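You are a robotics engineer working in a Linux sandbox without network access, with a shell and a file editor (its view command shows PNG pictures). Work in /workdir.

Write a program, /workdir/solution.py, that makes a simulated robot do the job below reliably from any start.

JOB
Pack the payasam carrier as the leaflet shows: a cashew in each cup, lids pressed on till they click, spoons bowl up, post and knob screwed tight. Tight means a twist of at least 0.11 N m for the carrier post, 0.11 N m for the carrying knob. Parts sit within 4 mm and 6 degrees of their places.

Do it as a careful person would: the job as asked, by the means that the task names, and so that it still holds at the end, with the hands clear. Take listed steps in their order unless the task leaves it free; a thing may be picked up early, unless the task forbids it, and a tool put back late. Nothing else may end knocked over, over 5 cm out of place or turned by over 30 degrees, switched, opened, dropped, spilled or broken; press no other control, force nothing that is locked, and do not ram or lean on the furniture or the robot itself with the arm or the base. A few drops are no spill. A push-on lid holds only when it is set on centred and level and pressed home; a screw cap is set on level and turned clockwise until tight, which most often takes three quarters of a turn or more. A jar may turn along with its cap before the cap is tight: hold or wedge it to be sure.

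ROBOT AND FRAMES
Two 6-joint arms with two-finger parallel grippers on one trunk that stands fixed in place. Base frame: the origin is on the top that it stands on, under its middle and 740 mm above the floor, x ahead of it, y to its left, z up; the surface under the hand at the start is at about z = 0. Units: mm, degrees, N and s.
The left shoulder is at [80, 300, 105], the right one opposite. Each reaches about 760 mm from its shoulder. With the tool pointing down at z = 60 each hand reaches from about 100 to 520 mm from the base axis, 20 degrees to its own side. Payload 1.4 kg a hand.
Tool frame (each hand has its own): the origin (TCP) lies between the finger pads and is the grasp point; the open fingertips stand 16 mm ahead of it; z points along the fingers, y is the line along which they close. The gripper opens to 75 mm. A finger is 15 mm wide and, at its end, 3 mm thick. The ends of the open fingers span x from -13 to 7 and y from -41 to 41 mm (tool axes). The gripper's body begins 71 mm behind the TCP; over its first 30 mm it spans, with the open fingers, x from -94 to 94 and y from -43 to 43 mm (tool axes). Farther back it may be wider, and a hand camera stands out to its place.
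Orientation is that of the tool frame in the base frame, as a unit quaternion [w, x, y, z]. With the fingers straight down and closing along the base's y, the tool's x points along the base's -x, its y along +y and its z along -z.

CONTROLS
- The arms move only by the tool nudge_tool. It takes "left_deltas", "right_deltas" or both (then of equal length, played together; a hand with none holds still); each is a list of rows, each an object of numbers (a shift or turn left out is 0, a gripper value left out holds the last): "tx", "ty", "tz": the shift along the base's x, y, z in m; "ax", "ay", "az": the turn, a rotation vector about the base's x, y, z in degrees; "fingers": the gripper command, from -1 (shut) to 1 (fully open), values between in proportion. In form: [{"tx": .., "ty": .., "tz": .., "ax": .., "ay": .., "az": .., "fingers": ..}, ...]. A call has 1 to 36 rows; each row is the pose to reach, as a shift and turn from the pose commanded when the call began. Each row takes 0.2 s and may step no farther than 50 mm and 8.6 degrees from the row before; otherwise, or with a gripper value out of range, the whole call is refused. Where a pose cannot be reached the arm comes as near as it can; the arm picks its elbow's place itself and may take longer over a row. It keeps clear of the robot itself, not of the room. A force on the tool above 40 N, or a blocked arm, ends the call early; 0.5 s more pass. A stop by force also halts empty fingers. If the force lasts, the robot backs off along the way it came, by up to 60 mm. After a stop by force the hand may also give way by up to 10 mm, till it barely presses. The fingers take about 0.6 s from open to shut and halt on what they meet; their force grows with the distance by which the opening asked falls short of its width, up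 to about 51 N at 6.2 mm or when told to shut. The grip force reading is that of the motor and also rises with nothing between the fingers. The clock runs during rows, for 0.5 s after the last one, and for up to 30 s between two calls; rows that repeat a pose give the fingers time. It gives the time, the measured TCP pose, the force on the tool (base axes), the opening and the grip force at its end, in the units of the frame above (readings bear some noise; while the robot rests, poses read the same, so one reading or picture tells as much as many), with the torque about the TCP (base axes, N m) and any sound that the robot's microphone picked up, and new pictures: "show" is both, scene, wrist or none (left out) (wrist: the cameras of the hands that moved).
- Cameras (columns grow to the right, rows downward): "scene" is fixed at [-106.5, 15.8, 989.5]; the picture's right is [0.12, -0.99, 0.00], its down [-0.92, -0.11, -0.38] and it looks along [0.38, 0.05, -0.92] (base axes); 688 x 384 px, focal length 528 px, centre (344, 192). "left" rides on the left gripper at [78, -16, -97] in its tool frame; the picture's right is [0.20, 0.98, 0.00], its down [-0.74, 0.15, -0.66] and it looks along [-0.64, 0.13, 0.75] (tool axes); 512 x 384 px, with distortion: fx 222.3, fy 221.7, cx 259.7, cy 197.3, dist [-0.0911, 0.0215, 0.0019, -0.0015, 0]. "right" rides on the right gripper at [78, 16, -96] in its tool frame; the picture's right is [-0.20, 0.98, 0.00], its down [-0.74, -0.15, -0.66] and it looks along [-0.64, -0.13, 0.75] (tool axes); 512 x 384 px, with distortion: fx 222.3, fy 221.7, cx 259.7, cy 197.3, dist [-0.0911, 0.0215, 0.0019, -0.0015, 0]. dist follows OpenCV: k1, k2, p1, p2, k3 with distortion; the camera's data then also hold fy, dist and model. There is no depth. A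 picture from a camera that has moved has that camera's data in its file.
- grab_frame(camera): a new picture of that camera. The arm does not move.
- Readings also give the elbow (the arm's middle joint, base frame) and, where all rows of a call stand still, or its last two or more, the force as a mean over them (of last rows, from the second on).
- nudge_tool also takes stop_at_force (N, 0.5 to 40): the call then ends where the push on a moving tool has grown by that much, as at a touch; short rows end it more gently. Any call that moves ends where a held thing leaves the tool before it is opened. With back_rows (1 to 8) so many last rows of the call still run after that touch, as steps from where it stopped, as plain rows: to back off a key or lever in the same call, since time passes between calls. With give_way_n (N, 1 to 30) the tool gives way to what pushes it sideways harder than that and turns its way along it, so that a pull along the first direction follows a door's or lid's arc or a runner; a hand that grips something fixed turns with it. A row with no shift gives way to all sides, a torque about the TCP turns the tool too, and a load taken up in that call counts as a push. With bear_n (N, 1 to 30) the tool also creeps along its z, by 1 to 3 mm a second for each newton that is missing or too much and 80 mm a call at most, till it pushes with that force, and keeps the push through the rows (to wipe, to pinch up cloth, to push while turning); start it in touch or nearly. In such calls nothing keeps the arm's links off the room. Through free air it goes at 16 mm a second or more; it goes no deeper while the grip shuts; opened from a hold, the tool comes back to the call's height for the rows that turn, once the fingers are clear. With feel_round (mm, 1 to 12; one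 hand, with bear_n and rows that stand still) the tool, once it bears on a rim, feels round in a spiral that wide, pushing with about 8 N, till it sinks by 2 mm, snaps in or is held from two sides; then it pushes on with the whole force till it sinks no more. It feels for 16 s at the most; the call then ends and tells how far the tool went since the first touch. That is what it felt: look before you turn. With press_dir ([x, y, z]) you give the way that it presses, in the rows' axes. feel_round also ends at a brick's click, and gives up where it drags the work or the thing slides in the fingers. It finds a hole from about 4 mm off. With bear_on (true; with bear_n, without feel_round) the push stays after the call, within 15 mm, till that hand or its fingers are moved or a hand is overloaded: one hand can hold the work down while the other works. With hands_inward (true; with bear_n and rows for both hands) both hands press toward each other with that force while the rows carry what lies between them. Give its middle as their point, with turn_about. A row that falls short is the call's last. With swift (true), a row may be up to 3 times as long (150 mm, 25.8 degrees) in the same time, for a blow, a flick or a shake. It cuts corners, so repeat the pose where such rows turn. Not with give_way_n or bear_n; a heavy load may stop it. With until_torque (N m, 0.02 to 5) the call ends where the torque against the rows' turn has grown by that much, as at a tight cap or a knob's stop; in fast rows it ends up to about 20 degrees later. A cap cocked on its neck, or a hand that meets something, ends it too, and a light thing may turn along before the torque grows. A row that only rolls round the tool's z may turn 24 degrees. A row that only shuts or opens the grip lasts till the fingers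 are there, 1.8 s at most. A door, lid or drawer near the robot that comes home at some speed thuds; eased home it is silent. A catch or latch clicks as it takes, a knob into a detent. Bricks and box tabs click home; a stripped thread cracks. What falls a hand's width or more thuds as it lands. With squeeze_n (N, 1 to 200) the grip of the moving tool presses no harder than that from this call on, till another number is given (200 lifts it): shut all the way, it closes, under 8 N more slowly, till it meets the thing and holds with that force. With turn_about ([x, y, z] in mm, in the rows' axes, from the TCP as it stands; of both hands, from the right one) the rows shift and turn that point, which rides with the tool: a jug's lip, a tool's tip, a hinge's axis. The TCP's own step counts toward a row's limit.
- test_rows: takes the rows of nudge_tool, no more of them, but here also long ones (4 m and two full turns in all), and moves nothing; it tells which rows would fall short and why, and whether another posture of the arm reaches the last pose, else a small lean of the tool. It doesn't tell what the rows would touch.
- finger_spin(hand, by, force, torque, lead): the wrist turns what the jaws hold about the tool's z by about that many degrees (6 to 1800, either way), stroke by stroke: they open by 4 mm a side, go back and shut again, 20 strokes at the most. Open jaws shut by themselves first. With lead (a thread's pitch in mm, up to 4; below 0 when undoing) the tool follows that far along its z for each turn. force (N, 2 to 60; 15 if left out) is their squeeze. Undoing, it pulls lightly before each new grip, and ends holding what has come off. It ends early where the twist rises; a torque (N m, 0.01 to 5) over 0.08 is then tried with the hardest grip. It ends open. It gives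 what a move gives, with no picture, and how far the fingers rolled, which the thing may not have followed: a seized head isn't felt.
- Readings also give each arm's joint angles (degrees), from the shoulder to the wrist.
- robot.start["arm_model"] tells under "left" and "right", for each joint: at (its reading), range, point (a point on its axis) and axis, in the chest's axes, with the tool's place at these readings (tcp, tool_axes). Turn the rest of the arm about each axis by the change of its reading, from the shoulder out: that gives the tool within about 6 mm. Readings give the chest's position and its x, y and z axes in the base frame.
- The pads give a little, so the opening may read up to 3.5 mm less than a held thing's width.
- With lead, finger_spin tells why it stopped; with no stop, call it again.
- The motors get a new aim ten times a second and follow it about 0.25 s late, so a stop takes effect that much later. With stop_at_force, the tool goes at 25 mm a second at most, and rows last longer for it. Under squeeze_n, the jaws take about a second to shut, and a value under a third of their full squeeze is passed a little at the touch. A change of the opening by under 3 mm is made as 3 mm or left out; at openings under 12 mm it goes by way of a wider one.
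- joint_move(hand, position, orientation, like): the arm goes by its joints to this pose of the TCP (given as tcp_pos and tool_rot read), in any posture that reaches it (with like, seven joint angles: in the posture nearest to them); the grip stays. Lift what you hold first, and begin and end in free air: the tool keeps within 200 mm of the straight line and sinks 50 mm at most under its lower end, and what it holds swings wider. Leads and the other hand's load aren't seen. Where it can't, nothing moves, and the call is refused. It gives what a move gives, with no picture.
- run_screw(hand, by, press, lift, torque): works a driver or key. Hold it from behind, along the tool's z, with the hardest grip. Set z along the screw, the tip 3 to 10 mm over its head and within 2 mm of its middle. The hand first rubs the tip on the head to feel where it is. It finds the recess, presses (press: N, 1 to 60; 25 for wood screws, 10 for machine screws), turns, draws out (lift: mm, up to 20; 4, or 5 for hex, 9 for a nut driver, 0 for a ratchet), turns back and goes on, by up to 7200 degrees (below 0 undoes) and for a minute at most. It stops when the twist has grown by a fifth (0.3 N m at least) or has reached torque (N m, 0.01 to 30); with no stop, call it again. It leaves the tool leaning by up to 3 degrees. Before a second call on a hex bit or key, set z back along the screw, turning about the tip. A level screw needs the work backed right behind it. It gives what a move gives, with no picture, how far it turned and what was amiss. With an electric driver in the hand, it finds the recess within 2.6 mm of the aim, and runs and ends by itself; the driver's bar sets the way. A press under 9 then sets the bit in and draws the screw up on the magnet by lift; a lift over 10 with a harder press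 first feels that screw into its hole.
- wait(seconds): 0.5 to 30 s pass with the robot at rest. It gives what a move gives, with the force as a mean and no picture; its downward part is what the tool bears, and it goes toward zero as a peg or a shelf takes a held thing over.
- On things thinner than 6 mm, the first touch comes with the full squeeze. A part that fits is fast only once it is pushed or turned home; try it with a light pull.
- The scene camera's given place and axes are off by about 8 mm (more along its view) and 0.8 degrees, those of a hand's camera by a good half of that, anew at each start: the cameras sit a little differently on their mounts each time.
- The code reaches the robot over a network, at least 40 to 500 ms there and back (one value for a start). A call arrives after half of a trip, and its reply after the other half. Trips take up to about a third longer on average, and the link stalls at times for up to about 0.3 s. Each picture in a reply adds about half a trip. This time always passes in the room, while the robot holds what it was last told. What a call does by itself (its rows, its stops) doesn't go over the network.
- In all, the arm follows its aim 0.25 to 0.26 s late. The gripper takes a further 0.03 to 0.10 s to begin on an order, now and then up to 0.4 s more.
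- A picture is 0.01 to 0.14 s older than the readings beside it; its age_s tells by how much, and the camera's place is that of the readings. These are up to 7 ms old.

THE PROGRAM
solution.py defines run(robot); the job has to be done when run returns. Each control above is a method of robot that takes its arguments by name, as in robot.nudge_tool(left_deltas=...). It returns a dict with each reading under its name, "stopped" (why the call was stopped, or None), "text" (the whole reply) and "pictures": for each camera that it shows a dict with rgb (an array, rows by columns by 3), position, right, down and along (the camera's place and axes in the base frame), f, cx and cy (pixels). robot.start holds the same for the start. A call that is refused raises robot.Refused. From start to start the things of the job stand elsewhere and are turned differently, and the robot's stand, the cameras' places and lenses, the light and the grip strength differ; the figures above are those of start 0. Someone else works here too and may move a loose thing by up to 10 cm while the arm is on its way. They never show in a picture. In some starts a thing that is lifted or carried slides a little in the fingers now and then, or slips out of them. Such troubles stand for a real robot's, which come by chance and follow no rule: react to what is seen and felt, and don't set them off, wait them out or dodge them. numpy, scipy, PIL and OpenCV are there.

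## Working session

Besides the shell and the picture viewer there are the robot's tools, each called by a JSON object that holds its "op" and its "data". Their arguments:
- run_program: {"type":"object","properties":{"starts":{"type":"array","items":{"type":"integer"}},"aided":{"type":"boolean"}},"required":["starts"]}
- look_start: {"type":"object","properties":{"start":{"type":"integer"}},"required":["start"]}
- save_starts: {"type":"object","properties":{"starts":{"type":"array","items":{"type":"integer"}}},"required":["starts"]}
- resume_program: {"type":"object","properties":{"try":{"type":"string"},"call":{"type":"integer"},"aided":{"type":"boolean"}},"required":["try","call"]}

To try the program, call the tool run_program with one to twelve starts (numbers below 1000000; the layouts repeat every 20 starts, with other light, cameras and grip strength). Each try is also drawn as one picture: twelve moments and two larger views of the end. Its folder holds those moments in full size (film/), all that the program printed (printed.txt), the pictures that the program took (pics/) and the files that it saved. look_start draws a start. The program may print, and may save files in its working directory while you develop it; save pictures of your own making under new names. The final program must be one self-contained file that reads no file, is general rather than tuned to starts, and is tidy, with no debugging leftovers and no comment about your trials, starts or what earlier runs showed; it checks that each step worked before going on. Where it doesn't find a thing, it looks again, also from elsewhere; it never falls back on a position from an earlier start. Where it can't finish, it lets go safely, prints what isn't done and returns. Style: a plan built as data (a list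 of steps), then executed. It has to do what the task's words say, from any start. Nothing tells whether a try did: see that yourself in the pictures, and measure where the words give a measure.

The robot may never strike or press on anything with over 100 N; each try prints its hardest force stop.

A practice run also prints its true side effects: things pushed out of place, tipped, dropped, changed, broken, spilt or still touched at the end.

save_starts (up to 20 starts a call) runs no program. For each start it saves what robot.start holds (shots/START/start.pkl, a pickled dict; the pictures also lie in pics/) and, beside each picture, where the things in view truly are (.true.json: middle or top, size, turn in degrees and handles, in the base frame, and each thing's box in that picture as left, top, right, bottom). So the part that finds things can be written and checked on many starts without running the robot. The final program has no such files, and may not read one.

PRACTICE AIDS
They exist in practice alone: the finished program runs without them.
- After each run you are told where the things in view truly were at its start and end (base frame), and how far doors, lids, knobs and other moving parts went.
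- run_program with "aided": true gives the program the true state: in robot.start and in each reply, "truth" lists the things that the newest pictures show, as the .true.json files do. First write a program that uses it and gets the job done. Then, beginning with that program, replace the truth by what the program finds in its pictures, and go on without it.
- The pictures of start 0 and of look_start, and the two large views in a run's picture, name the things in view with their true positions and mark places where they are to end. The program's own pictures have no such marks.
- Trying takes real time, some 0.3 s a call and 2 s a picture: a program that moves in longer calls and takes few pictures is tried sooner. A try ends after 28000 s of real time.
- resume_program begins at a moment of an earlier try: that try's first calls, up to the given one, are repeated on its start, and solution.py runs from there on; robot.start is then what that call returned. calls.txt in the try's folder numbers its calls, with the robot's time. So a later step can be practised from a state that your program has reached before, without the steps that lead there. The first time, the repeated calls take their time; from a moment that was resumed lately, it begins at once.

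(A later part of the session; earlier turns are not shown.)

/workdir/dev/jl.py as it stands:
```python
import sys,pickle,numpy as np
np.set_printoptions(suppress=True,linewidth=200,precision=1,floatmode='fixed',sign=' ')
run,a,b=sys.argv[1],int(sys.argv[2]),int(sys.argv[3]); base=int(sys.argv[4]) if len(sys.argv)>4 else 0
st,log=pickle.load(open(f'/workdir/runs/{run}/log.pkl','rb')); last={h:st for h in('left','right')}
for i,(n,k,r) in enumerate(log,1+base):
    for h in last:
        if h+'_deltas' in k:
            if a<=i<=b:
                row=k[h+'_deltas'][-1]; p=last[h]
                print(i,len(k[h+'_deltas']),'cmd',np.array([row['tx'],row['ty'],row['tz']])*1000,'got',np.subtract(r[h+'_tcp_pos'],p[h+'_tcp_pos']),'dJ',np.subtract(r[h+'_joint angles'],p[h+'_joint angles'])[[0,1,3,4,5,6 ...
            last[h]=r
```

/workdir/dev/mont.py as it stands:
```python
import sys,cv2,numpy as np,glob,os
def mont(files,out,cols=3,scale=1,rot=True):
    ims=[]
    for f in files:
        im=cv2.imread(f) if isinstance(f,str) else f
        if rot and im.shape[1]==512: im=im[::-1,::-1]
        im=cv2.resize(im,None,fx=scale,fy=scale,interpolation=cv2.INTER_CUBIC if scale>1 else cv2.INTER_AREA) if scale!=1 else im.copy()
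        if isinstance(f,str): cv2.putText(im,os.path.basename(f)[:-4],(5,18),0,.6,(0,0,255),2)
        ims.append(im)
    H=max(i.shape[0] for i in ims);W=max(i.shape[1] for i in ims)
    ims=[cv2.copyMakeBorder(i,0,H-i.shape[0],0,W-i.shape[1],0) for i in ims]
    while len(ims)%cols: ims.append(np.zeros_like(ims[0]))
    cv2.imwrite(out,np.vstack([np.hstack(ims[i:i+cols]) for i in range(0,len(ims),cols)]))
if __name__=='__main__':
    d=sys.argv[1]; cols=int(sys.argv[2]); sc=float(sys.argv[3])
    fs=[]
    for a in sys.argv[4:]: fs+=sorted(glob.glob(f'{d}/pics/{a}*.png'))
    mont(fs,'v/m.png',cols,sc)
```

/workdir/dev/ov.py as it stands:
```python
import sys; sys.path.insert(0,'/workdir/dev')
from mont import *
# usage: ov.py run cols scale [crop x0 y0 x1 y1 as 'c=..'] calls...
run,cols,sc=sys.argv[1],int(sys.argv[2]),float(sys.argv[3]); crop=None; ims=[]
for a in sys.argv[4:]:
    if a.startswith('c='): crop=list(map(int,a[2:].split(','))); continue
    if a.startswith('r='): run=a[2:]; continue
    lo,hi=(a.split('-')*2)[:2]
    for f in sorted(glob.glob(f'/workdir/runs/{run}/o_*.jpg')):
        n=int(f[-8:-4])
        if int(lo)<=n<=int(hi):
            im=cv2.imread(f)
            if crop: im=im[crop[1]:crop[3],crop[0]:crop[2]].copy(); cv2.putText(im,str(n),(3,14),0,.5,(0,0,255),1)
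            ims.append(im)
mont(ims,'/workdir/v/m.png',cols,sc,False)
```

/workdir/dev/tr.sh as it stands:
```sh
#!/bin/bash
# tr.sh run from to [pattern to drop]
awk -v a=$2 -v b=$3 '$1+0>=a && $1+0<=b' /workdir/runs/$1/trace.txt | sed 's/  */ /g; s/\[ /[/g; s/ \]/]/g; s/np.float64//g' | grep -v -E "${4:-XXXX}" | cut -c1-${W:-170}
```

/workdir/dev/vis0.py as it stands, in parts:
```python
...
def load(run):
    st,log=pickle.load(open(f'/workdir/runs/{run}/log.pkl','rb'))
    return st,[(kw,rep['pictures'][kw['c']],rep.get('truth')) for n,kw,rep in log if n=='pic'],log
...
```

View /workdir/v/m.png

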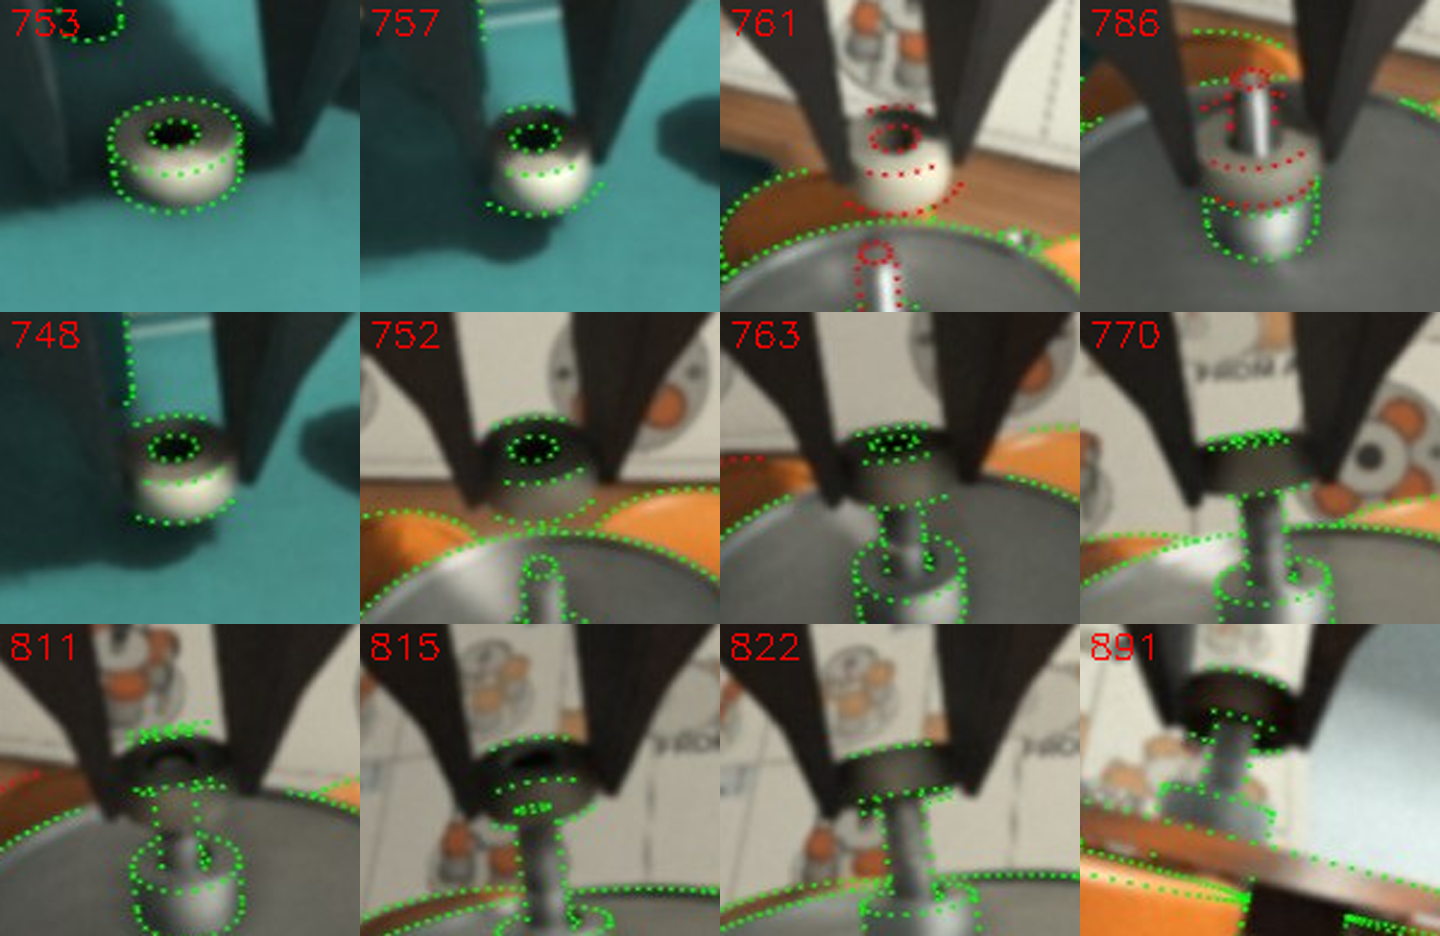

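```bash
cd /workdir && grep -n "^LID = " -A3 src_bak*/a_geo.py | grep squeeze; grep -h -A14 "ROUTE lid" runs/0*/trace.txt | grep -E "width|closed" | awk '{print $2,$3}' | sort | uniq -c | tr '\n' ';'; echo; grep -h -A14 "ROUTE cup" runs/0*/trace.txt | grep -E "width|closed" | awk '{print $2,$3}' | sort | uniq -c | tr '\n' ';'; echo; sed -i 's/        if h+._deltas. in k:/        if h+"_deltas" in k and n=="nudge_tool":/' dev/jl.py; W=200 dev/tr.sh 035_start39 500 575 'look'; python3 dev/jl.py 035_start39 505 545
```

```text
src_bak1/a_geo.py-246-    count=4, patch=patch(22, 12, 12), tint=ORANGE, tips=1.8, width=58, squeeze=15)
src_bak2/a_geo.py-250-    count=4, patch=patch(22, 12, 12), tint=ORANGE, tips=1.8, width=58, squeeze=15)
src_bak3/a_geo.py-251-    count=4, patch=patch(22, 12, 12), tint=ORANGE, tips=1.8, width=58, squeeze=15)
src_bak4/a_geo.py-265-    count=4, patch=patch(22, 12, 12), tint=ORANGE, tips=1.8, width=58, squeeze=15)
      1 width 56.9;      2 width 57.0;      2 width 57.1;      4 width 57.2;      1 width 57.3;      4 width 57.4;      3 width 57.5;      9 width 57.6;      7 width 57.7;      1 width 57.8;      5 width 58.0;      1 width 60.5;
      4 width 50.5;      1 width 50.6;      9 width 50.7;      4 width 50.8;      1 width 50.9;      4 width 51.0;     11 width 51.1;      8 width 51.2;      4 width 51.3;      5 width 51.5;
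501 width 57.3
504 helper [150] 129
509 settle 2 [1.3 2.4 6.] -> [-0.6 0.9 -0.6] [-0. -0.1 -0.1]
511 settle 0 [-0.3 0.5 -0.4] -> [-0.3 0.5 -0.4] [-0.5 0.2 -0.2]
512 first [0.1 3.6 6.5] 0.6 [3.2 4.2 4.]
513 stirred [0.3 4.2 6.1] 0.6 [4.4 2.6 2.3]
515 seen [0.4 2.9 7.] 4.3
517 settle 1 [-0.5 3.1 3.] -> [0.5 1.2 1.2] [0.3 0.2 -0.2]
520 settle 1 [0.3 1.7 2.] -> [-0.4 0.2 0.8] [0.3 -0.1 0.3]
521 first [0.6 2.7 5.4] 0.9 [1.5 2.2 4.]
522 stirred [-0.5 2.7 3.1] 0.6 [5.7 4.7 4.1]
524 seen [-0.3 0.9 3.2] 7.4
527 settle 2 [-1.2 3. 2.6] -> [-1.9 0. -0.] [-0. 0.2 0.2]
530 settle 1 [-1.3 0.3 1.5] -> [-0.6 0.2 -0.4] [0.2 0.1 -0.2]
531 first [1.4 3.7 7.] 0.8 [0.4 1.1 6.]
532 stirred [1.5 4.2 6.1] 1.2 [-0.2 -0.8 0.3]
534 seen [1.4 3.2 5.8] 6.3
534 TROUBLE the lid has shifted in the fingers
540 ! right hand out of reach, approached as far as the arm can: row 16 (row 16: the arm would meet the robot's body; short by 9.0 mm and 0.0 degrees) []
542 ! right hand out of reach, approached as far as the arm can: row 1 (row 1: the arm would meet the robot's body; short by 3.0 mm and 0.0 degrees) []
544 TROUBLE something is in the right hand's way
548 ! right hand out of reach, approached as far as the arm can: row 3 (row 3: the arm would meet the robot's body; short by 30.0 mm and 1.0 degrees) []
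550 ! right hand out of reach, approached as far as the arm can: row 1 (row 1: the arm would meet the robot's body; short by 4.0 mm and 0.0 degrees) []
552 TROUBLE something is in the right hand's way
556 ! right hand out of reach, approached as far as the arm can: row 3 (row 3: the arm would meet the robot's body; short by 31.0 mm and 1.0 degrees) []
558 ! right hand out of reach, approached as far as the arm can: row 2 (row 2: the arm would meet the robot's body; short by 10.0 mm and 0.0 degrees) []
560 TROUBLE something is in the right hand's way
564 ! right hand out of reach, approached as far as the arm can: row 3 (row 3: the arm would meet the robot's body; short by 27.0 mm and 1.0 degrees) []
566 ! right hand out of reach, approached as far as the arm can: row 1 (row 1: the arm would meet the robot's body; short by 4.0 mm and 1.0 degrees) []
568 TROUBLE something is in the right hand's way
572 ! right hand out of reach, approached as far as the arm can: row 3 (row 3: the arm would meet the robot's body; short by 26.0 mm and 1.0 degrees) []
574 ! right hand out of reach, approached as far as the arm can: row 1 (row 1: the arm would meet the robot's body; short by 5.0 mm and 0.0 degrees) []
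507 2 cmd [  2.2  10.2 -10.0] got [ 5.1 13.0 -5.3] dJ [ 0.4  1.0 -0.3 -2.5 -1.0  0.3] F [-0.3 -1.5 -0.3]
508 1 cmd [-0.4 -2.7 -0.1] got [ 0.2  0.0 -4.8] dJ [ 0.0 -0.1  1.2 -1.2  0.1  0.2] F [ 4.3  2.4  3.2]
509 1 cmd [-3.0 -3.9 -1.4] got [-2.3 -2.1 -2.0] dJ [ 0.2 -0.1  0.6  0.1  0.6  0.2] F [ 5.4  4.2  1.7]
512 4 cmd [ 3.5  2.1 -9.9] got [ 2.4  1.6 -4.0] dJ [-0.2 -0.4  1.4 -2.1 -0.6 -0.2] F [ 3.2  4.2  4.0]
513 19 cmd [-0.2  0.2  0.3] got [ 0.0  0.9 -0.4] dJ [ 0.1  0.1  0.0 -0.1  0.1  0.1] F [ 4.4  2.6  2.3]
516 2 cmd [ 0.2 -0.6 13.8] got [-2.0 -1.3  6.8] dJ [-0.2 -4.7  5.5 -4.9 -0.6 -0.1] F [ 7.2  6.4  2.2]
517 1 cmd [ 1.1 -3.8 -2.8] got [ 1.1 -2.1 -1.8] dJ [-0.2 -0.4  1.0 -0.8  0.1 -0.2] F [ 4.2  4.6  1.6]
520 1 cmd [-0.4 -1.7 -1.9] got [-0.8 -1.8 -1.3] dJ [-0.1 -1.2  2.1 -1.8  0.1 -0.3] F [ 4.6  5.0  1.7]
521 4 cmd [ -1.4   0.9 -18.9] got [ 1.3  2.4 -6.6] dJ [ 0.1  0.2  1.3 -2.1  0.1  0.6] F [ 1.5  2.2  4.0]
522 18 cmd [-1.7  2.8  6.3] got [-1.5  1.3 -2.2] dJ [ 0.2  0.4 -0.1  0.2  0.1  0.3] F [ 5.7  4.7  4.1]
525 2 cmd [-0.1  1.8 14.5] got [-1.0  1.3 10.3] dJ [ 0.7 -6.8  8.0 -8.4  0.8  0.1] F [ 2.0  1.0  0.4]
526 1 cmd [ 1.9 -3.7 -2.4] got [ 1.0 -2.3 -1.7] dJ [-0.3 -0.3  0.9 -0.8  0.0 -0.6] F [ 6.0  5.8  2.4]
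527 1 cmd [-1.1 -4.1 -0.8] got [-0.5 -2.0 -1.0] dJ [-0.2 -0.2  0.3  0.0  0.0 -0.2] F [ 2.8  3.6  0.9]
530 1 cmd [ 1.0  3.4 -9.2] got [ 0.7 -0.1 -2.2] dJ [-0.6  0.1  0.4 -0.5 -1.2  0.5] F [-2.4 -1.9  1.0]
531 4 cmd [  1.5  -1.5 -10.6] got [ 2.0  1.7 -3.9] dJ [-0.1  0.2  0.7 -1.5 -0.3  0.0] F [ 0.4  1.1  6.0]
532 19 cmd [-3.9  3.2  6.1] got [-0.8  1.5 -0.4] dJ [ 0.3 -0.4  0.8 -1.0  0.2  0.0] F [-0.2 -0.8  0.3]
535 1 cmd [ 0.0  0.0  0.0] got [-0.4  0.2 -2.7] dJ [ 0.0  0.2  0.4 -0.1  0.0  0.0] F [-0.3 -0.6  1.6]
536 3 cmd [ 0.2 -0.3 34.1] got [ 0.0 -0.6 26.5] dJ [ 0.1 -0.3 -5.8  5.9  0.0  0.0] F [ 0.1  1.3 -5.6]
537 1 cmd [ 0.0  0.0  0.0] got [ 0.0  0.1  0.0] dJ [ 0.0  0.0  0.0  0.0  0.0  0.1] F [-0.2 -1.2  0.2]
538 2 cmd [  4.4   4.0  26.0] got [  0.1   0.0  12.0] dJ [ 0.0 -0.3 -2.5  2.8  0.2  0.0] F [ 0.3 -1.6 -3.0]
539 17 cmd [-41.3 301.0  31.7] got [-41.1 299.1  35.1] dJ [-75.9   7.2 -20.6  46.3   0.5  -8.4] F [-3.4 -2.5 -3.9]
540 18 cmd [-115.6 -294.2  -59.8] got [-112.8 -293.9    1.7] dJ [-47.7 -50.4  42.4   4.7   2.0   1.3] F [ 2.5  2.3  3.0]
542 9 cmd [ -3.4  -0.2 -60.9] got [-0.1  0.0 -0.1] dJ [ 0.0  0.0  0.0  0.0  0.0  0.0] F [ 2.9  1.2  2.4]
543 6 cmd [ -3.4  -0.7 -63.6] got [ 0.0  0.0  0.0] dJ [ 0.0  0.0  0.0  0.0  0.0  0.0] F [ 2.1  1.9  2.1]
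544 6 cmd [ -3.4  -0.7 -63.6] got [ 0.0  0.0 -0.1] dJ [ 0.0  0.0  0.0  0.0  0.0  0.0] F [ 3.3  1.9  1.3]
545 1 cmd [ 0.0  0.0  0.0] got [ 0.1  0.8  0.6] dJ [-0.2  0.3 -0.3  0.1  0.0  0.0] F [-1.6 -2.9 -2.3]
```

```bash
cd /workdir && W=220 dev/tr.sh 035_start39 486 535 ; grep "TRUE cup" runs/035_start39/trace.txt;  python3 dev/ov.py 035_start39 4 1.25 c=240,190,530,430 510-534
```

```text
486 look l [-0.2 0.5 -1.2] carrier:0.38/0.4 cashew:0.23/1.0 cashew:0.27/0.9>[-0.7 2.4 -1.3 -3.1 -1. 5.3] cashew:0.10/0.8
486 placed [-0.5 2.7 -0.9] 3.2 0.27
486 TRUE cashew [1.1 1.2] 52.0 tilt 0 yaw 13
486 CKPT after 8 True
486 STEP 9 lid pressed on cup 1
486 ROUTE lid [253. -330. 4.] [355. -37. 54.] 0.0 right 10.0 -10 60.0 [0. -0. 0.] direct
489 look r [1.8 0.3 1.3] carrier:0.49/0.1 lid:0.69/1.0>[0.6 1.8 -0.1 0.1 0.1 -0.4]
490 settle 0 [-0.9 0. 1.4] -> [-0.9 0. 1.4] [0.1 -0.8 -0.5]
491 look r [0.8 -0.5 0.4] carrier:0.66/0.1 lid:0.68/1.0
495 settle 3 [-1.3 0.8 0.7] -> [0.5 -0.7 -0.6] [-0.2 -0.4 -0.2]
496 look r [0.4 -0.2 0.6] carrier:0.71/0.0
497 settle 1 [0.9 -0.9 -0.] -> [-0.3 -0.7 -0.1] [-0. -0.3 0.]
501 look r [1.3 0.3 0.7] carrier:0.67/0.1 lid:0.66/0.7 
501 width 57.3
503 look r [-0.2 -0.2 0.1] carrier:0.41/0.3 lid:0.71/0.7 
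504 helper [150] 129
505 look r [0.3 -0.5 -0.1] carrier:0.35/0.3 lid:0.68/0.7 
506 look l [-0.4 -1. 0.5] carrier:0.48/0.6 lid:0.40/0.7>[0.7 0.1 -1.2 -0.1 -0.3 0.1] ERR[0. 0. -1.] 1/1
509 settle 2 [1.3 2.4 6.] -> [-0.6 0.9 -0.6] [-0. -0.1 -0.1]
510 look r [0.1 -0.5 -0.4] carrier:0.42/0.3 lid:0.70/0.7 ERR[0. 0. -2.] 1/0
511 look l [-0. 0.2 -0.2] carrier:0.49/0.5 lid:0.41/0.6 ERR[1. 0. -2.] 1/1
511 settle 0 [-0.3 0.5 -0.4] -> [-0.3 0.5 -0.4] [-0.5 0.2 -0.2]
512 first [0.1 3.6 6.5] 0.6 [3.2 4.2 4.]
513 stirred [0.3 4.2 6.1] 0.6 [4.4 2.6 2.3]
514 look r [0.4 -0.5 0.2] carrier:0.44/0.3 lid:0.67/0.6>[0.5 -0.1 -0.2 0.3 5. -0.9] ERR[-0. -0. -2.] 4/4
515 look l [0. 0.1 -0.1] carrier:0.49/0.5 lid:0.39/0.6 ERR[-1. -0. -2.] 4/4
515 seen [0.4 2.9 7.] 4.3
517 settle 1 [-0.5 3.1 3.] -> [0.5 1.2 1.2] [0.3 0.2 -0.2]
518 look r [-0.4 0.4 0.1] carrier:0.41/0.3 lid:0.57/0.7 ERR[0. -1. -2.] 1/1
519 look l [-0. 0.1 -0.1] carrier:0.52/0.5 lid:0.38/0.7 ERR[0. 0. -2.] 1/1
520 settle 1 [0.3 1.7 2.] -> [-0.4 0.2 0.8] [0.3 -0.1 0.3]
521 first [0.6 2.7 5.4] 0.9 [1.5 2.2 4.]
522 stirred [-0.5 2.7 3.1] 0.6 [5.7 4.7 4.1]
523 look r [0.8 -1. 0.1] carrier:0.39/0.2 lid:0.64/0.6>[0.5 0.2 0.8 -0.2 7.9 1.2] ERR[0. 1. -3.] 7/7
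524 look l [0.1 0. 0.] carrier:0.50/0.5 lid:0.46/0.7>[0.9 0.1 -1.2 0. -0.1 -0.2] ERR[-1. 0. -2.] 7/7
524 seen [-0.3 0.9 3.2] 7.4
527 settle 2 [-1.2 3. 2.6] -> [-1.9 0. -0.] [-0. 0.2 0.2]
528 look r [0.1 0.2 0.2] carrier:0.46/0.2 lid:0.57/0.6>[-0.2 -0.2 -0.4 0.5 -0. -1.2] ERR[-1. -0. -2.] 2/1
529 look l [0. 0. -0.] carrier:0.49/0.5 lid:0.42/0.7 ERR[-0. -0. -2.] 2/1
530 settle 1 [-1.3 0.3 1.5] -> [-0.6 0.2 -0.4] [0.2 0.1 -0.2]
531 first [1.4 3.7 7.] 0.8 [0.4 1.1 6.]
532 stirred [1.5 4.2 6.1] 1.2 [-0.2 -0.8 0.3]
533 look r [0.4 -0.3 0.2] carrier:0.43/0.2 lid:0.64/0.4>[1. 0.1 0.7 -0. 7.4 1.3] cashew:0.23/0.6 ERR[0. -0. -3.] 4/6
534 look l [0. 0. -0.] carrier:0.48/0.5 lid:0.32/0.7 ERR[-0. -1. -3.] 4/6
534 seen [1.4 3.2 5.8] 6.3
534 TROUBLE the lid has shifted in the fingers
259 TRUE cup [-0.1  1.9] 35.0 tilt 0 yaw -39
302 TRUE cup [-0.1  0.2] 35.0 tilt 0 yaw -19
339 TRUE cup [ 0.1 -1.1] 35.0 tilt 0 yaw 19
373 TRUE cup [-0.9  1.2] 35.0 tilt 0 yaw -32
```

View /workdir/v/m.png

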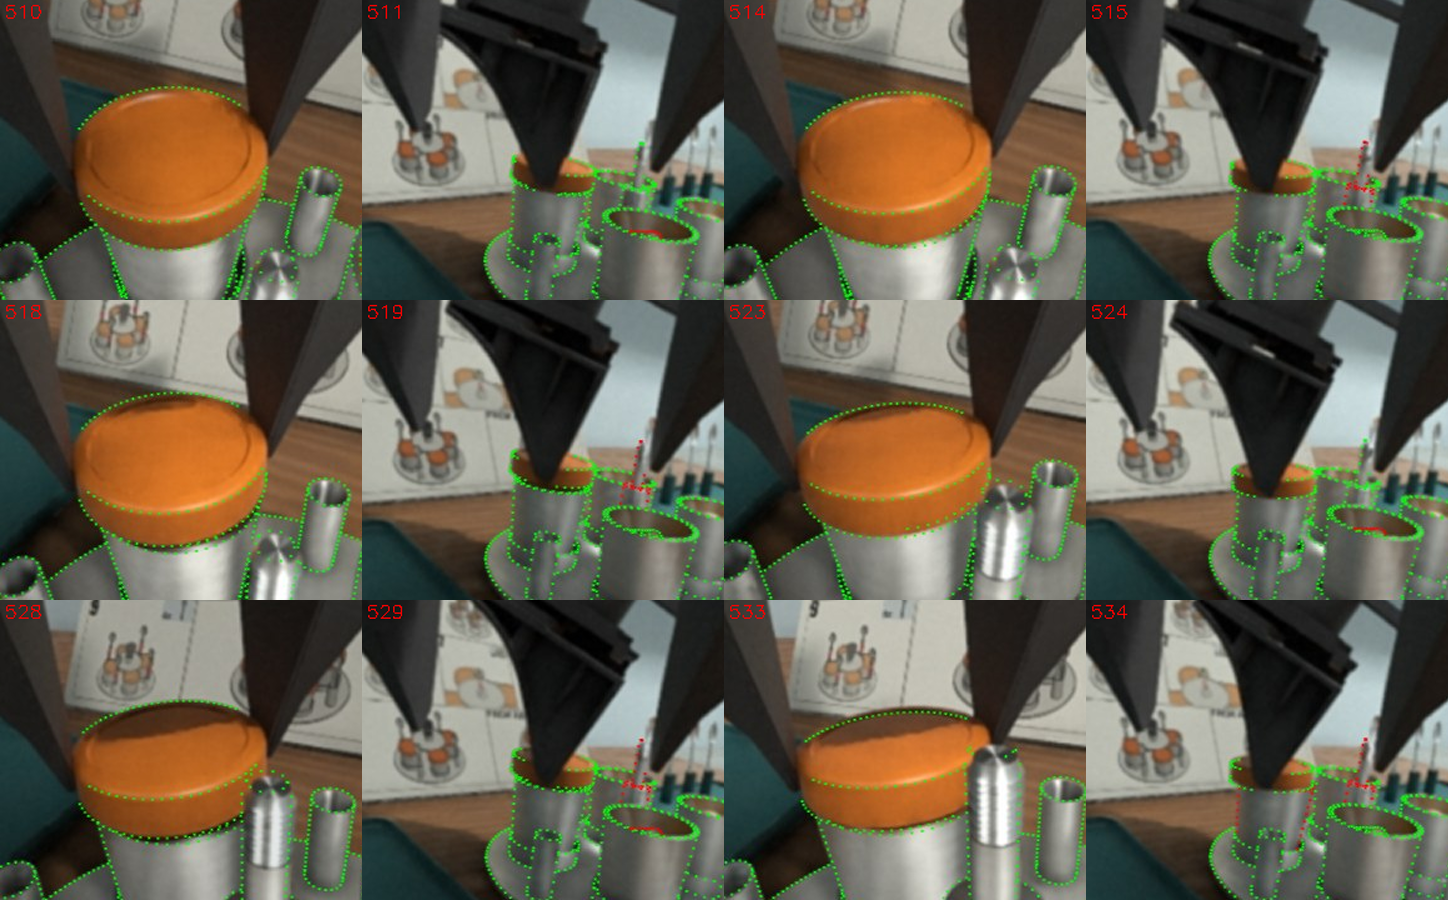

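```bash
cd /workdir && W=200 dev/tr.sh 035_start25 590 604; python3 dev/jl.py 035_start25 596 603; echo; W=200 dev/tr.sh 035_start24 592 601; python3 dev/jl.py 035_start24 594 601; echo;  W=200 dev/tr.sh 035_start21 704 713; python3 dev/jl.py 035_start21 706 713; echo; W=200 dev/tr.sh 035_start20 772 785; python3 dev/jl.py 035_start20 778 785; echo; python3 dev/jl.py 035_start23 840 845;  python3 dev/jl.py 035_start23 896 901
```

```text
592 TRUE lid [-0.1 1.2] 61.0 tilt 0 yaw 19
592 CKPT after 10 True
592 STEP 11 lid pressed on cup 3
592 ROUTE lid [335. -44. 4.] [272. 162. 54.] 0.7 right 20.0 40 110.0 [-0. -0. 0.] direct
595 look r [-0.4 1.4 0.4] carrier:0.40/0.3 lid:0.75/1.0
597 settle 1 [1.4 -1.1 2.8] -> [1.1 -0.4 -1.] [-0. -0.2 -0.2]
598 look r [1. -1. 0.1] carrier:0.38/0.2 lid:0.72/1.0
602 TROUBLE something is in the right hand's way
596 2 cmd [ -1.1   2.0 -19.2] got [ -0.5   0.7 -21.1] dJ [ 0.1  1.2  3.5 -4.7 -0.1 -0.4] F [ 1.3  1.3  2.9]
597 1 cmd [-1.4  1.1 -2.9] got [-0.2  0.9 -3.8] dJ [ 0.2  0.5  0.2 -0.5 -0.1 -0.3] F [ 1.1 -0.2  2.3]
599 2 cmd [ -0.4   0.3 -11.5] got [ -0.1   0.4 -10.7] dJ [ 0.0  0.5  2.0 -2.9 -0.1  0.6] F [-3.1 -1.7  1.2]
600 1 cmd [-1.6  0.8 -4.5] got [ 1.1  2.3 -1.6] dJ [ 0.0  0.3  0.1 -0.7 -0.1 -0.2] F [-0.4 -2.4  2.6]
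601 1 cmd [-3.5 -1.7 -2.9] got [-0.2  0.1 -0.3] dJ [ 0.1  0.1  0.0  0.0  0.0  0.0] F [-2.2 -3.5  2.6]
602 1 cmd [-2.9 -1.4 -2.4] got [ 0.0  0.0 -0.1] dJ [ 0.0  0.0  0.1 -0.1  0.1 -0.1] F [ 1.7 -0.7  5.2]
603 1 cmd [ 0.0  0.0  0.0] got [-0.7  0.3 -0.5] dJ [-0.1  0.0  0.1  0.0  0.0 -0.1] F [ 2.9 -0.2  2.0]

597 settle 6 [0.7 0.5 3.7] -> [1.2 0.8 1.1] [0.1 -0.5 0.1]
598 look r [2.2 -0.2 0.8] carrier:0.37/0.2 post:0.20/0.5 stand:0.12/1.0 stand:0.25/0.8
600 TROUBLE something is in the right hand's way
594 1 cmd [-2.9  1.7 -0.3] got [-1.0  1.4 -0.1] dJ [ 0.3  0.0  0.0  0.0  0.0  0.0] F [-1.4 -1.3  4.9]
595 1 cmd [-1.4 -0.6 -0.3] got [ 0.0 -0.1  0.0] dJ [ 0.0  0.0 -0.1  0.1  0.0  0.0] F [-2.9 -2.4  4.5]
596 1 cmd [-1.3 -0.6 -0.3] got [ 0.0 -0.1  0.0] dJ [-0.1  0.0  0.1  0.0  0.0  0.0] F [-0.9 -0.3  5.7]
597 1 cmd [-1.3 -0.6 -0.3] got [-0.3  0.4  0.0] dJ [ 0.1  0.0 -0.1  0.0  0.0  0.0] F [-1.3 -0.9  4.6]
599 1 cmd [-4.9 -1.5 -3.5] got [ 0.4 -1.0 -0.3] dJ [-0.2  0.0  0.1  0.0 -0.1  0.0] F [-2.3 -2.2  5.1]
600 1 cmd [-3.3 -0.6 -1.8] got [-0.3  0.5 -0.2] dJ [ 0.1  0.0  0.0  0.0  0.0  0.1] F [-3.6 -2.3  6.3]
601 1 cmd [ 0.0  0.0  0.0] got [-0.3  0.2 -0.2] dJ [-0.1  0.0  0.0  0.0  0.0  0.0] F [ 2.2 -0.3  1.2]

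707 settle 8 [-2.8 2.1 0.6] -> [-1.6 0.7 -0.1] [0.5 0.1 -0.8]
708 look r [-0. 0.5 -0.2]
712 TROUBLE something is in the right hand's way
706 1 cmd [ 1.8 -0.7 -0.0] got [ 0.2 -0.1  0.0] dJ [ 0.0  0.0  0.0  0.0  0.0  0.0] F [-1.6  2.0  6.3]
707 1 cmd [ 1.6 -0.6 -0.0] got [ 0.1  0.2 -0.2] dJ [ 0.0  0.0  0.0 -0.1  0.0 -0.1] F [-1.9  2.3  6.1]
709 1 cmd [ 1.5 -1.4 -0.0] got [ 0.2 -0.3 -0.1] dJ [-0.1  0.0  0.0 -0.1  0.0  0.3] F [-3.2  3.1  5.9]
710 1 cmd [ 5.0 -0.4  2.5] got [ 4.8 -2.3  0.2] dJ [ 0.4  0.0 -0.1 -1.0  0.5 -0.6] F [-4.8  0.5  3.7]
711 1 cmd [-3.4  2.4  0.1] got [ 2.2 -1.3  0.3] dJ [ 0.0  0.0  0.0 -0.6 -0.2 -0.8] F [-0.8  0.1  3.7]
712 1 cmd [-5.1  3.6 -0.1] got [ 0.8  0.1  0.0] dJ [ 0.4  0.1 -0.1 -0.1  0.4  0.3] F [-4.2  1.2  2.5]
713 1 cmd [ 0.0  0.0  0.0] got [-1.7  0.0 -1.1] dJ [-0.3 -0.2  0.3  0.1  0.1  0.0] F [ 2.0  0.4  0.3]

772 look r [1.4 0.6 0.6] carrier:0.23/0.5 washer:0.36/1.0
781 settle 8 [0.7 -0.4 5.] -> [1.6 -0.1 0.9] [0.1 -0.2 -0.1]
782 look r [2.3 0.4 1.2] carrier:0.32/0.5
784 TROUBLE something is in the right hand's way
778 1 cmd [-3.1  0.6 -1.5] got [-0.2  0.2 -0.3] dJ [ 0.1  0.0  0.0  0.0  0.0  0.3] F [-1.4 -2.1  5.0]
779 1 cmd [-2.6  0.2 -1.2] got [-0.2  0.1  0.0] dJ [ 0.0  0.0 -0.1  0.1  0.0  0.0] F [-2.6 -2.4  5.1]
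780 1 cmd [-2.3  0.2 -1.2] got [-0.1  0.1 -0.2] dJ [ 0.0  0.1  0.0  0.0 -0.1  0.0] F [-4.4 -2.8  5.3]
781 1 cmd [-2.1  0.0 -0.3] got [-0.2  0.1  0.2] dJ [ 0.0  0.1 -0.2  0.4  0.0  0.0] F [-1.8 -3.1  5.9]
783 1 cmd [-3.8 -1.9 -2.2] got [-0.4  0.0 -0.2] dJ [ 0.0  0.0  0.0  0.1  0.1  0.1] F [ 0.8 -3.6  6.8]
784 1 cmd [-3.5 -0.3 -1.9] got [-0.5 -0.1 -0.1] dJ [ 0.0  0.0  0.0  0.0  0.0  0.0] F [ 1.7 -3.4  8.7]
785 1 cmd [ 0.0  0.0  0.0] got [ 0.0  1.2  0.8] dJ [-0.3  0.0 -0.2  0.0  0.0 -0.1] F [-0.1 -1.4 -2.2]

840 2 cmd [ -1.2  -0.1 -18.9] got [ -0.3  -0.5 -19.2] dJ [-0.4  1.3  3.6 -5.0 -0.4 -0.1] F [ 0.0  0.1  1.3]
842 2 cmd [  0.1   2.0 -10.6] got [  2.1   0.8 -10.1] dJ [ 0.2  1.1  1.7 -3.1  0.0  0.0] F [-0.2 -0.1  3.1]
843 1 cmd [-2.5  1.4 -3.5] got [ 1.2  0.2 -1.6] dJ [ 0.1  0.0  0.6 -1.1  0.0  0.1] F [ 0.3 -1.4  6.4]
844 1 cmd [-4.8  1.2 -2.0] got [-0.1  0.0 -0.2] dJ [ 0.0 -0.1  0.1 -0.2 -0.1 -0.1] F [ 4.0 -1.0  4.6]
845 1 cmd [ 0.0  0.0  0.0] got [-0.1  1.0  1.2] dJ [-0.4  0.1 -0.3  0.1  0.0  0.1] F [-0.5 -1.7 -1.1]
896 19 cmd [  47.0 -313.9  -86.2] got [  47.9 -316.3  -63.8] dJ [  3.3  67.5 -64.6  -8.5 -23.4 -15.3] F [ 0.3  0.4  6.8]
898 3 cmd [  2.9  -0.6 -13.6] got [-0.2 -0.2 -0.3] dJ [ 0.0  0.0  0.3 -0.5 -0.3 -0.2] F [  0.2   1.5  12.6]
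899 3 cmd [  0.7  -1.3 -16.7] got [-2.3 -1.0  0.8] dJ [ 0.0 -0.3  1.0 -1.6 -0.6 -0.2] F [-2.5  6.3 21.0]
900 3 cmd [  2.2  -0.8 -17.1] got [ 0.7  0.5 -0.8] dJ [-0.1  0.1  0.0 -0.1 -0.1  0.0] F [-4.2 12.0 26.1]
901 1 cmd [ 0.0  0.0  0.0] got [ 0.1  0.1 -0.1] dJ [ 0.0  0.0  0.1  0.0  0.0  0.0] F [-4.9 12.9 25.5]
```

```bash
cd /workdir && W=200 dev/tr.sh 035_start25 648 700;  python3 dev/jl.py 035_start25 655 672; python3 dev/ov.py 035_start25 3 0.62 652-690
```

```text
649 look l [-0.1 -0.4 -0.1] carrier:0.40/0.1 lid:0.64/1.0
653 settle 3 [-2.1 -1.6 -2.4] -> [-0.3 1.5 -0.] [0.1 0. 0.1]
654 look l [0.3 0.7 -1.1] carrier:0.44/0.1 lid:0.50/1.0
661 settle 6 [0.6 -0.6 3.2] -> [0.4 -0.4 1.1] [0. -0.3 0.]
662 look l [0.4 0.2 -0.4] carrier:0.51/0.1
662 settle 0 [0.7 -0.2 0.7] -> [0.7 -0.2 0.7] [-0.1 -0.4 -0.3]
666 look l [0. -0.3 -0.6] carrier:0.48/0.1 lid:0.57/0.9>[1.3 0.9 -0.3 0.2 1.1 -0.1] stand:0.21/1.0 stand:0.26/1.0 ERR[0. 1. -1.] 1/2
666 width 60.5
667 TROUBLE the lid slipped out of the fingers
671 LOST lid [270. 82. 0.]
673 look l [-0.2 -0.2 0.1] carrier:0.30/0.5 lid:0.06/0.9
675 look l [0.4 -0.3 -0.5] carrier:0.31/0.6 lid:0.05/0.9
677 look l [0.4 0.2 -0.7] carrier:0.31/0.5 lid:0.02/1.0
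677 NOTICED lid [279. -13. 4.] 0.16 0.31
677 ROUTE lid [279. -13. 4.] [272. 82. 54.] 0.4 right 15.0 30 130.0 [0. -0. 0.] direct
680 look r [0.2 0.2 0.8] carrier:0.21/0.4 lid:0.07/1.0 lid:0.05/0.6 stand:0.00/0.9 stand:0.00/1.0 stand:0.08/1.0
680 TROUBLE the lid is not where it was
684 LOST lid [279. -13. 4.]
686 look r [0.4 -0.1 0.2] carrier:0.27/0.5 spoon:0.07/0.6 plate:0.02/1.0 spoon:0.00/0.7
688 look r [-0.1 0.9 0.6] carrier:0.17/0.5 spoon:0.11/0.6 spoon:0.02/0.7 spoon:0.01/0.8 lid:0.02/1.0 stand:0.00/1.0 stand:0.00/1.0 washer:0.16/1.0
690 look r [-0.6 0.6 0.1] carrier:0.11/0.5 spoon:0.04/0.8 spoon:0.03/0.7 spoon:0.09/0.6 lid:0.04/0.6 stand:0.00/0.9 stand:0.00/1.0 stand:0.00/1.0 cashew:0.18/0.9
692 look r [0.5 0. 0.1] carrier:0.25/0.5 lid:0.10/1.0
694 look r [0.1 -0.3 -0.2] carrier:0.23/0.3 plate:0.03/1.0 knob:0.06/1.0
696 look r [0. 0. 0.] carrier:0.06/0.2 plate:0.03/1.0 knob:0.04/1.0
698 look r [0. 0. 0.] plate:0.05/0.9 knob:0.10/1.0
700 look r [0. 0. 0.]
655 2 cmd [ -1.8  -0.8 -21.1] got [  0.3  -2.9 -12.1] dJ [ 0.2  0.9  1.5 -2.8 -0.1  0.0] F [ 0.4 -0.7  1.6]
656 1 cmd [-0.4  0.1 -3.4] got [-0.7  0.3 -4.6] dJ [ 0.1  0.6  0.2 -0.3  0.1  0.0] F [ 0.7  0.3  1.6]
657 1 cmd [ 0.9 -1.0  6.8] got [-0.1  0.1 -0.5] dJ [ 0.0 -0.4  0.7 -0.7  0.0 -0.1] F [ 3.1 -1.9  0.8]
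658 1 cmd [ 2.6  0.5 -2.1] got [ 1.5  1.2 -0.3] dJ [-0.3  0.1 -0.1  0.2 -0.1 -0.3] F [-4.1  4.2 -1.2]
659 1 cmd [ 1.6  0.7  2.3] got [-1.1  0.9  2.0] dJ [ 0.2  0.0 -0.4  0.7  0.4  0.4] F [ 0.0  1.1 -0.5]
660 1 cmd [-0.6 -6.1 -0.2] got [ 0.8 -3.3  1.0] dJ [ 0.2  0.0 -0.3 -0.4  0.0  0.1] F [-0.1  3.2  0.2]
661 1 cmd [-1.7  3.3  0.1] got [-0.2  1.0  0.5] dJ [-0.1  0.0  0.0  0.3  0.1  0.0] F [-0.4  0.6  0.4]
663 1 cmd [ 0.0  0.0  0.0] got [-3.3  0.9 -0.1] dJ [ 0.3  0.1 -0.2  0.7 -0.3  0.0] F [ 0.4  1.2  0.2]
664 1 cmd [ 0.0  0.0  0.0] got [ 0.0  0.0  0.0] dJ [ 0.0  0.0  0.0  0.0  0.0  0.0] F [ 0.4  1.1  0.1]
665 2 cmd [-0.8  1.5 21.1] got [ 0.5 -0.2 10.2] dJ [-0.1 -0.1 -2.3  2.9  0.0  0.0] F [-0.6  2.1 -5.2]
667 12 cmd [  32.4  113.1   58.4] got [  31.1  110.9   69.3] dJ [-16.2 -19.1   9.4   7.1   4.3  23.1] F [ 1.0 -2.5  0.3]
668 1 cmd [ 0.0  0.0  0.0] got [ 0.9  1.5  0.0] dJ [-0.2 -0.1  0.1 -0.1  0.1  0.2] F [ 1.1 -1.2  0.3]
669 1 cmd [ 0.0  0.0  0.0] got [-0.1  0.0  0.0] dJ [ 0.0  0.0  0.0  0.0  0.0  0.0] F [ 1.6 -1.1  0.2]
670 8 cmd [ 1.1 -1.1 47.5] got [ 2.1 -1.0 46.9] dJ [ -0.2   0.4 -11.1  10.4   0.0   0.0] F [-5.9  3.7 -3.0]
671 1 cmd [ 0.0  0.0  0.0] got [ 0.0 -1.4  1.7] dJ [-0.4  0.0 -0.5  0.1 -0.1  0.0] F [ 0.3  0.3 -0.7]
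672 9 cmd [-5.8 51.8 28.0] got [-1.7 50.1 27.8] dJ [ -5.6  -6.3   0.4   9.3  -6.9 -40.8] F [ 1.9 -4.2  2.6]
```

View /workdir/v/m.png

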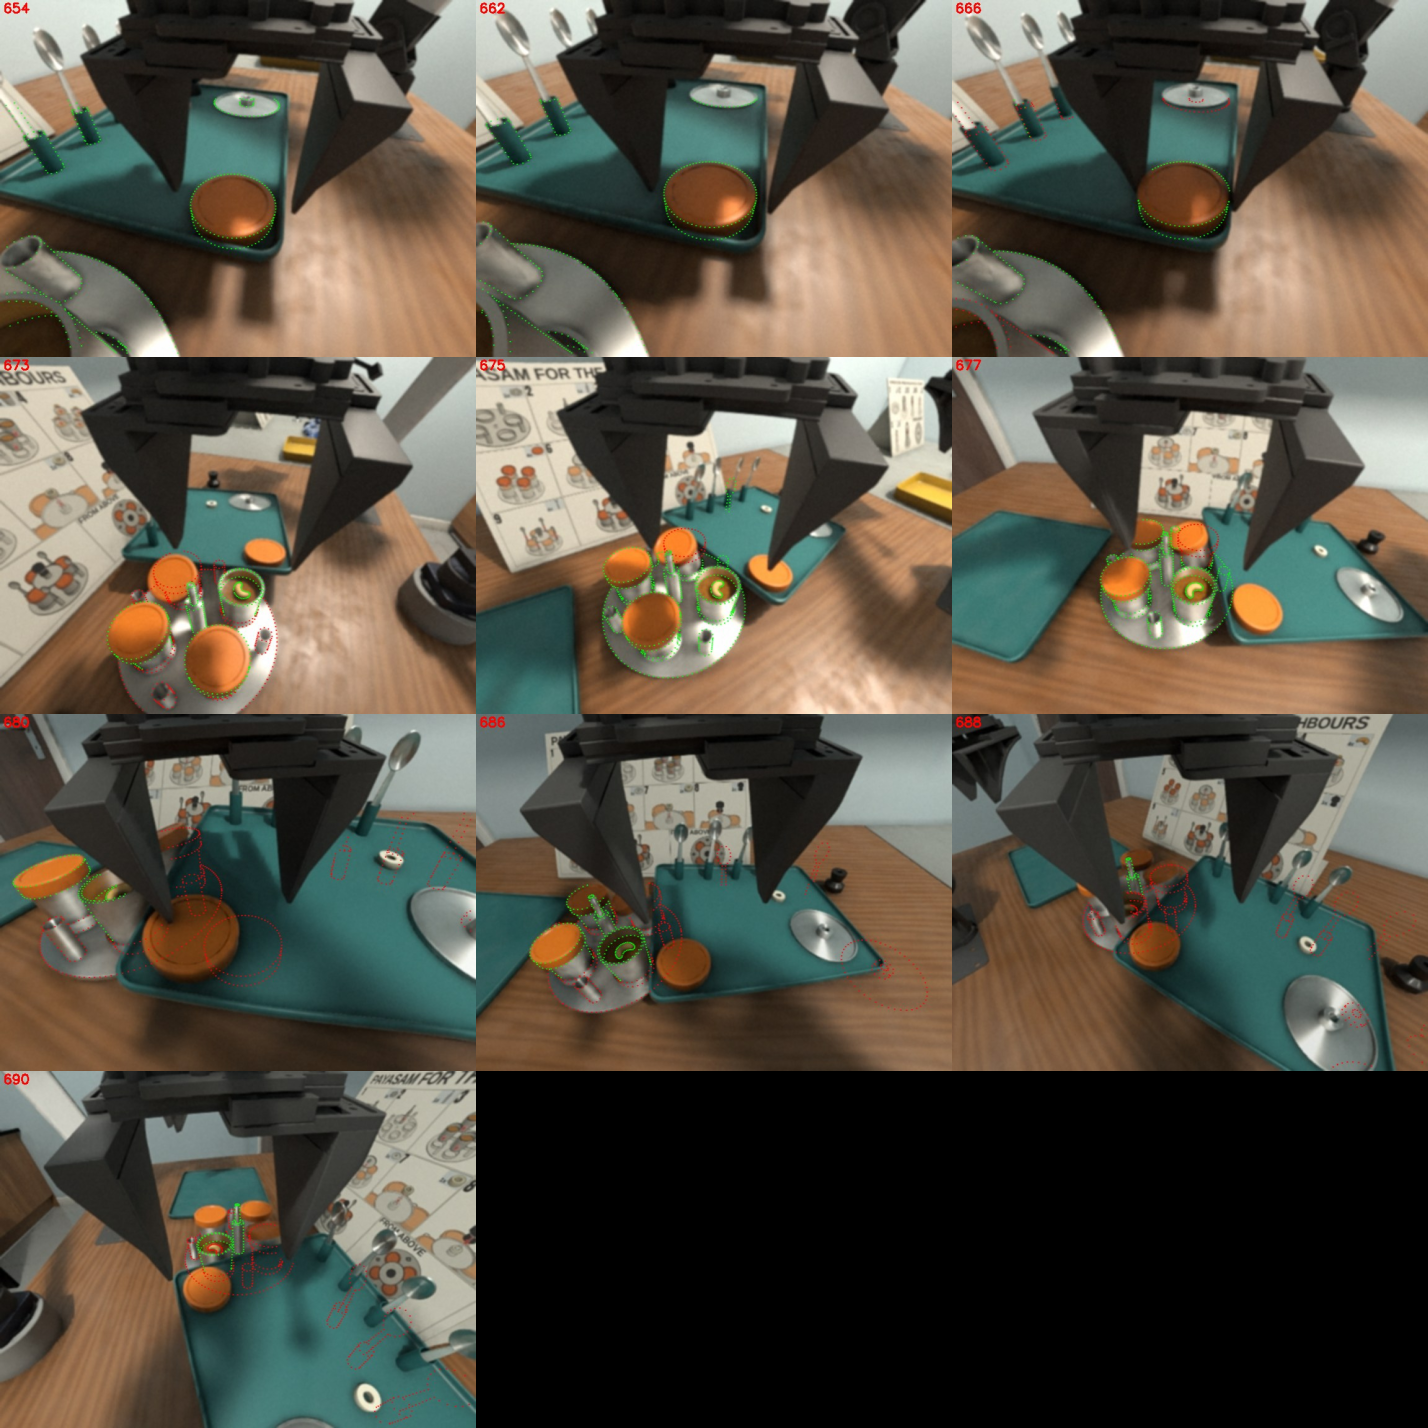

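```bash
cd /workdir && grep -H "left the tool\|slipped" runs/0*/trace.txt | cut -c1-150; cat dev/ld.py; cat dev/t30.py; python3 - <<'E'
import json,glob,numpy as np
for s in range(20):
    f=sorted(glob.glob(f'/workdir/shots/{s}/**/*.true.json',recursive=True))
    T={}
    for g in f:
        d=json.load(open(g))
        for t in (d if isinstance(d,list) else d.get('things',d)): T[(t['name'],tuple(t['centre']))]=t
    T=list(T.values()); tr=[t for t in T if 'tray' in t['name']]
    if s==0: print(sorted({t['name'] for t in T})); print(tr)
    out=[]
    for t in T:
        if any(k in t['name'] for k in('lid','washer','keeper','knob','post')):
            for r in tr:
                a=np.radians(r['yaw']); d=np.array(t['centre'][:2])-r['centre'][:2]; l=np.array([d@[np.cos(a),np.sin(a)],d@[-np.sin(a),np.cos(a)]])
                g=np.array(r['size'][:2])/2-abs(l)-t['size'][0]/2-3
                if g.min()>-10 and g.min()<14: out.append((t['name'][-6:],g.round().tolist()))
    print(s,out)
E
```

```text
runs/029_start16/trace.txt:498 TROUBLE the cashew slipped out of the fingers
runs/033_start17/trace.txt:441   ! stopped in row 1 (left hand): the held thing left the tool; the commanded pose is now the measured one []
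runs/033_start17/trace.txt:543 TROUBLE the cashew slipped out of the fingers
runs/035_start25/trace.txt:667 TROUBLE the lid slipped out of the fingers
"""load a checkpoint offline"""
import sys; sys.path.insert(0,'/workdir/dev')
src=open('/workdir/dev/prog.py').read()+open('/workdir/src/z_dev.py').read()
exec(src)
np.set_printoptions(suppress=True,linewidth=200)
class _R: start=None; Refused=Exception
REC=_Rec(_R())
def say(*a): print(*a)
exec(open('/workdir/dev/ld.py').read())
import time
for run,n in (('027_start16',410),('029_start16',555),('027_start17',366)):
    job=resume(run,n); job.tried=[]; print([(p[:3,3].round(1),round(bearing(p[:3,0]),1),h.round(1)) for p,h in job.room.trays])
    st=[s for s in PLAN if s not in job.done][0]
    for b in job.loose(st.kind):
        t=time.time(); print(run,n,b.place().round(),round(bearing(b.pose()[:3,0])),job.room.nearest_rim(b.place()))
        G=sorted(job.grasps(b,b.pose(),job.seat(st)),key=lambda g:g.cost); print(len(G))
        for s in G[:4]: print('    ',round(s.cost,1),s.arm.name,s.tilt,'rel',round(wrapped(s.take+bearing(b.pose()[:3,0])-s.arm.heading(b.place()))),s.shift.round(),s.opening.round())
job=resume('033_start17',457); job.tried=[]; st=PLAN[8]
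b=job.room.add(CASHEW,frame((166,280,4),spin(-65.)),resting(1))
G=sorted(job.grasps(b,b.pose(),job.seat(st)),key=lambda g:g.cost); print(len(G))
for s in G[:8]: print('    ',round(s.cost,1),s.arm.name,s.tilt,'rel',round(wrapped(s.take+bearing(b.pose()[:3,0])-s.arm.heading(b.place()))),s.shift.round(),s.opening.round())
['carrier base', 'cup lid', 'fried cashew', 'keeper plate', 'payasam cup', 'payasam spoon', 'thick washer']
[]
0 []
1 []
2 []
3 []
4 []
5 []
6 []
7 []
8 []
9 []
10 []
11 []
12 []
13 []
14 []
15 []
16 []
17 []
18 []
19 []
```

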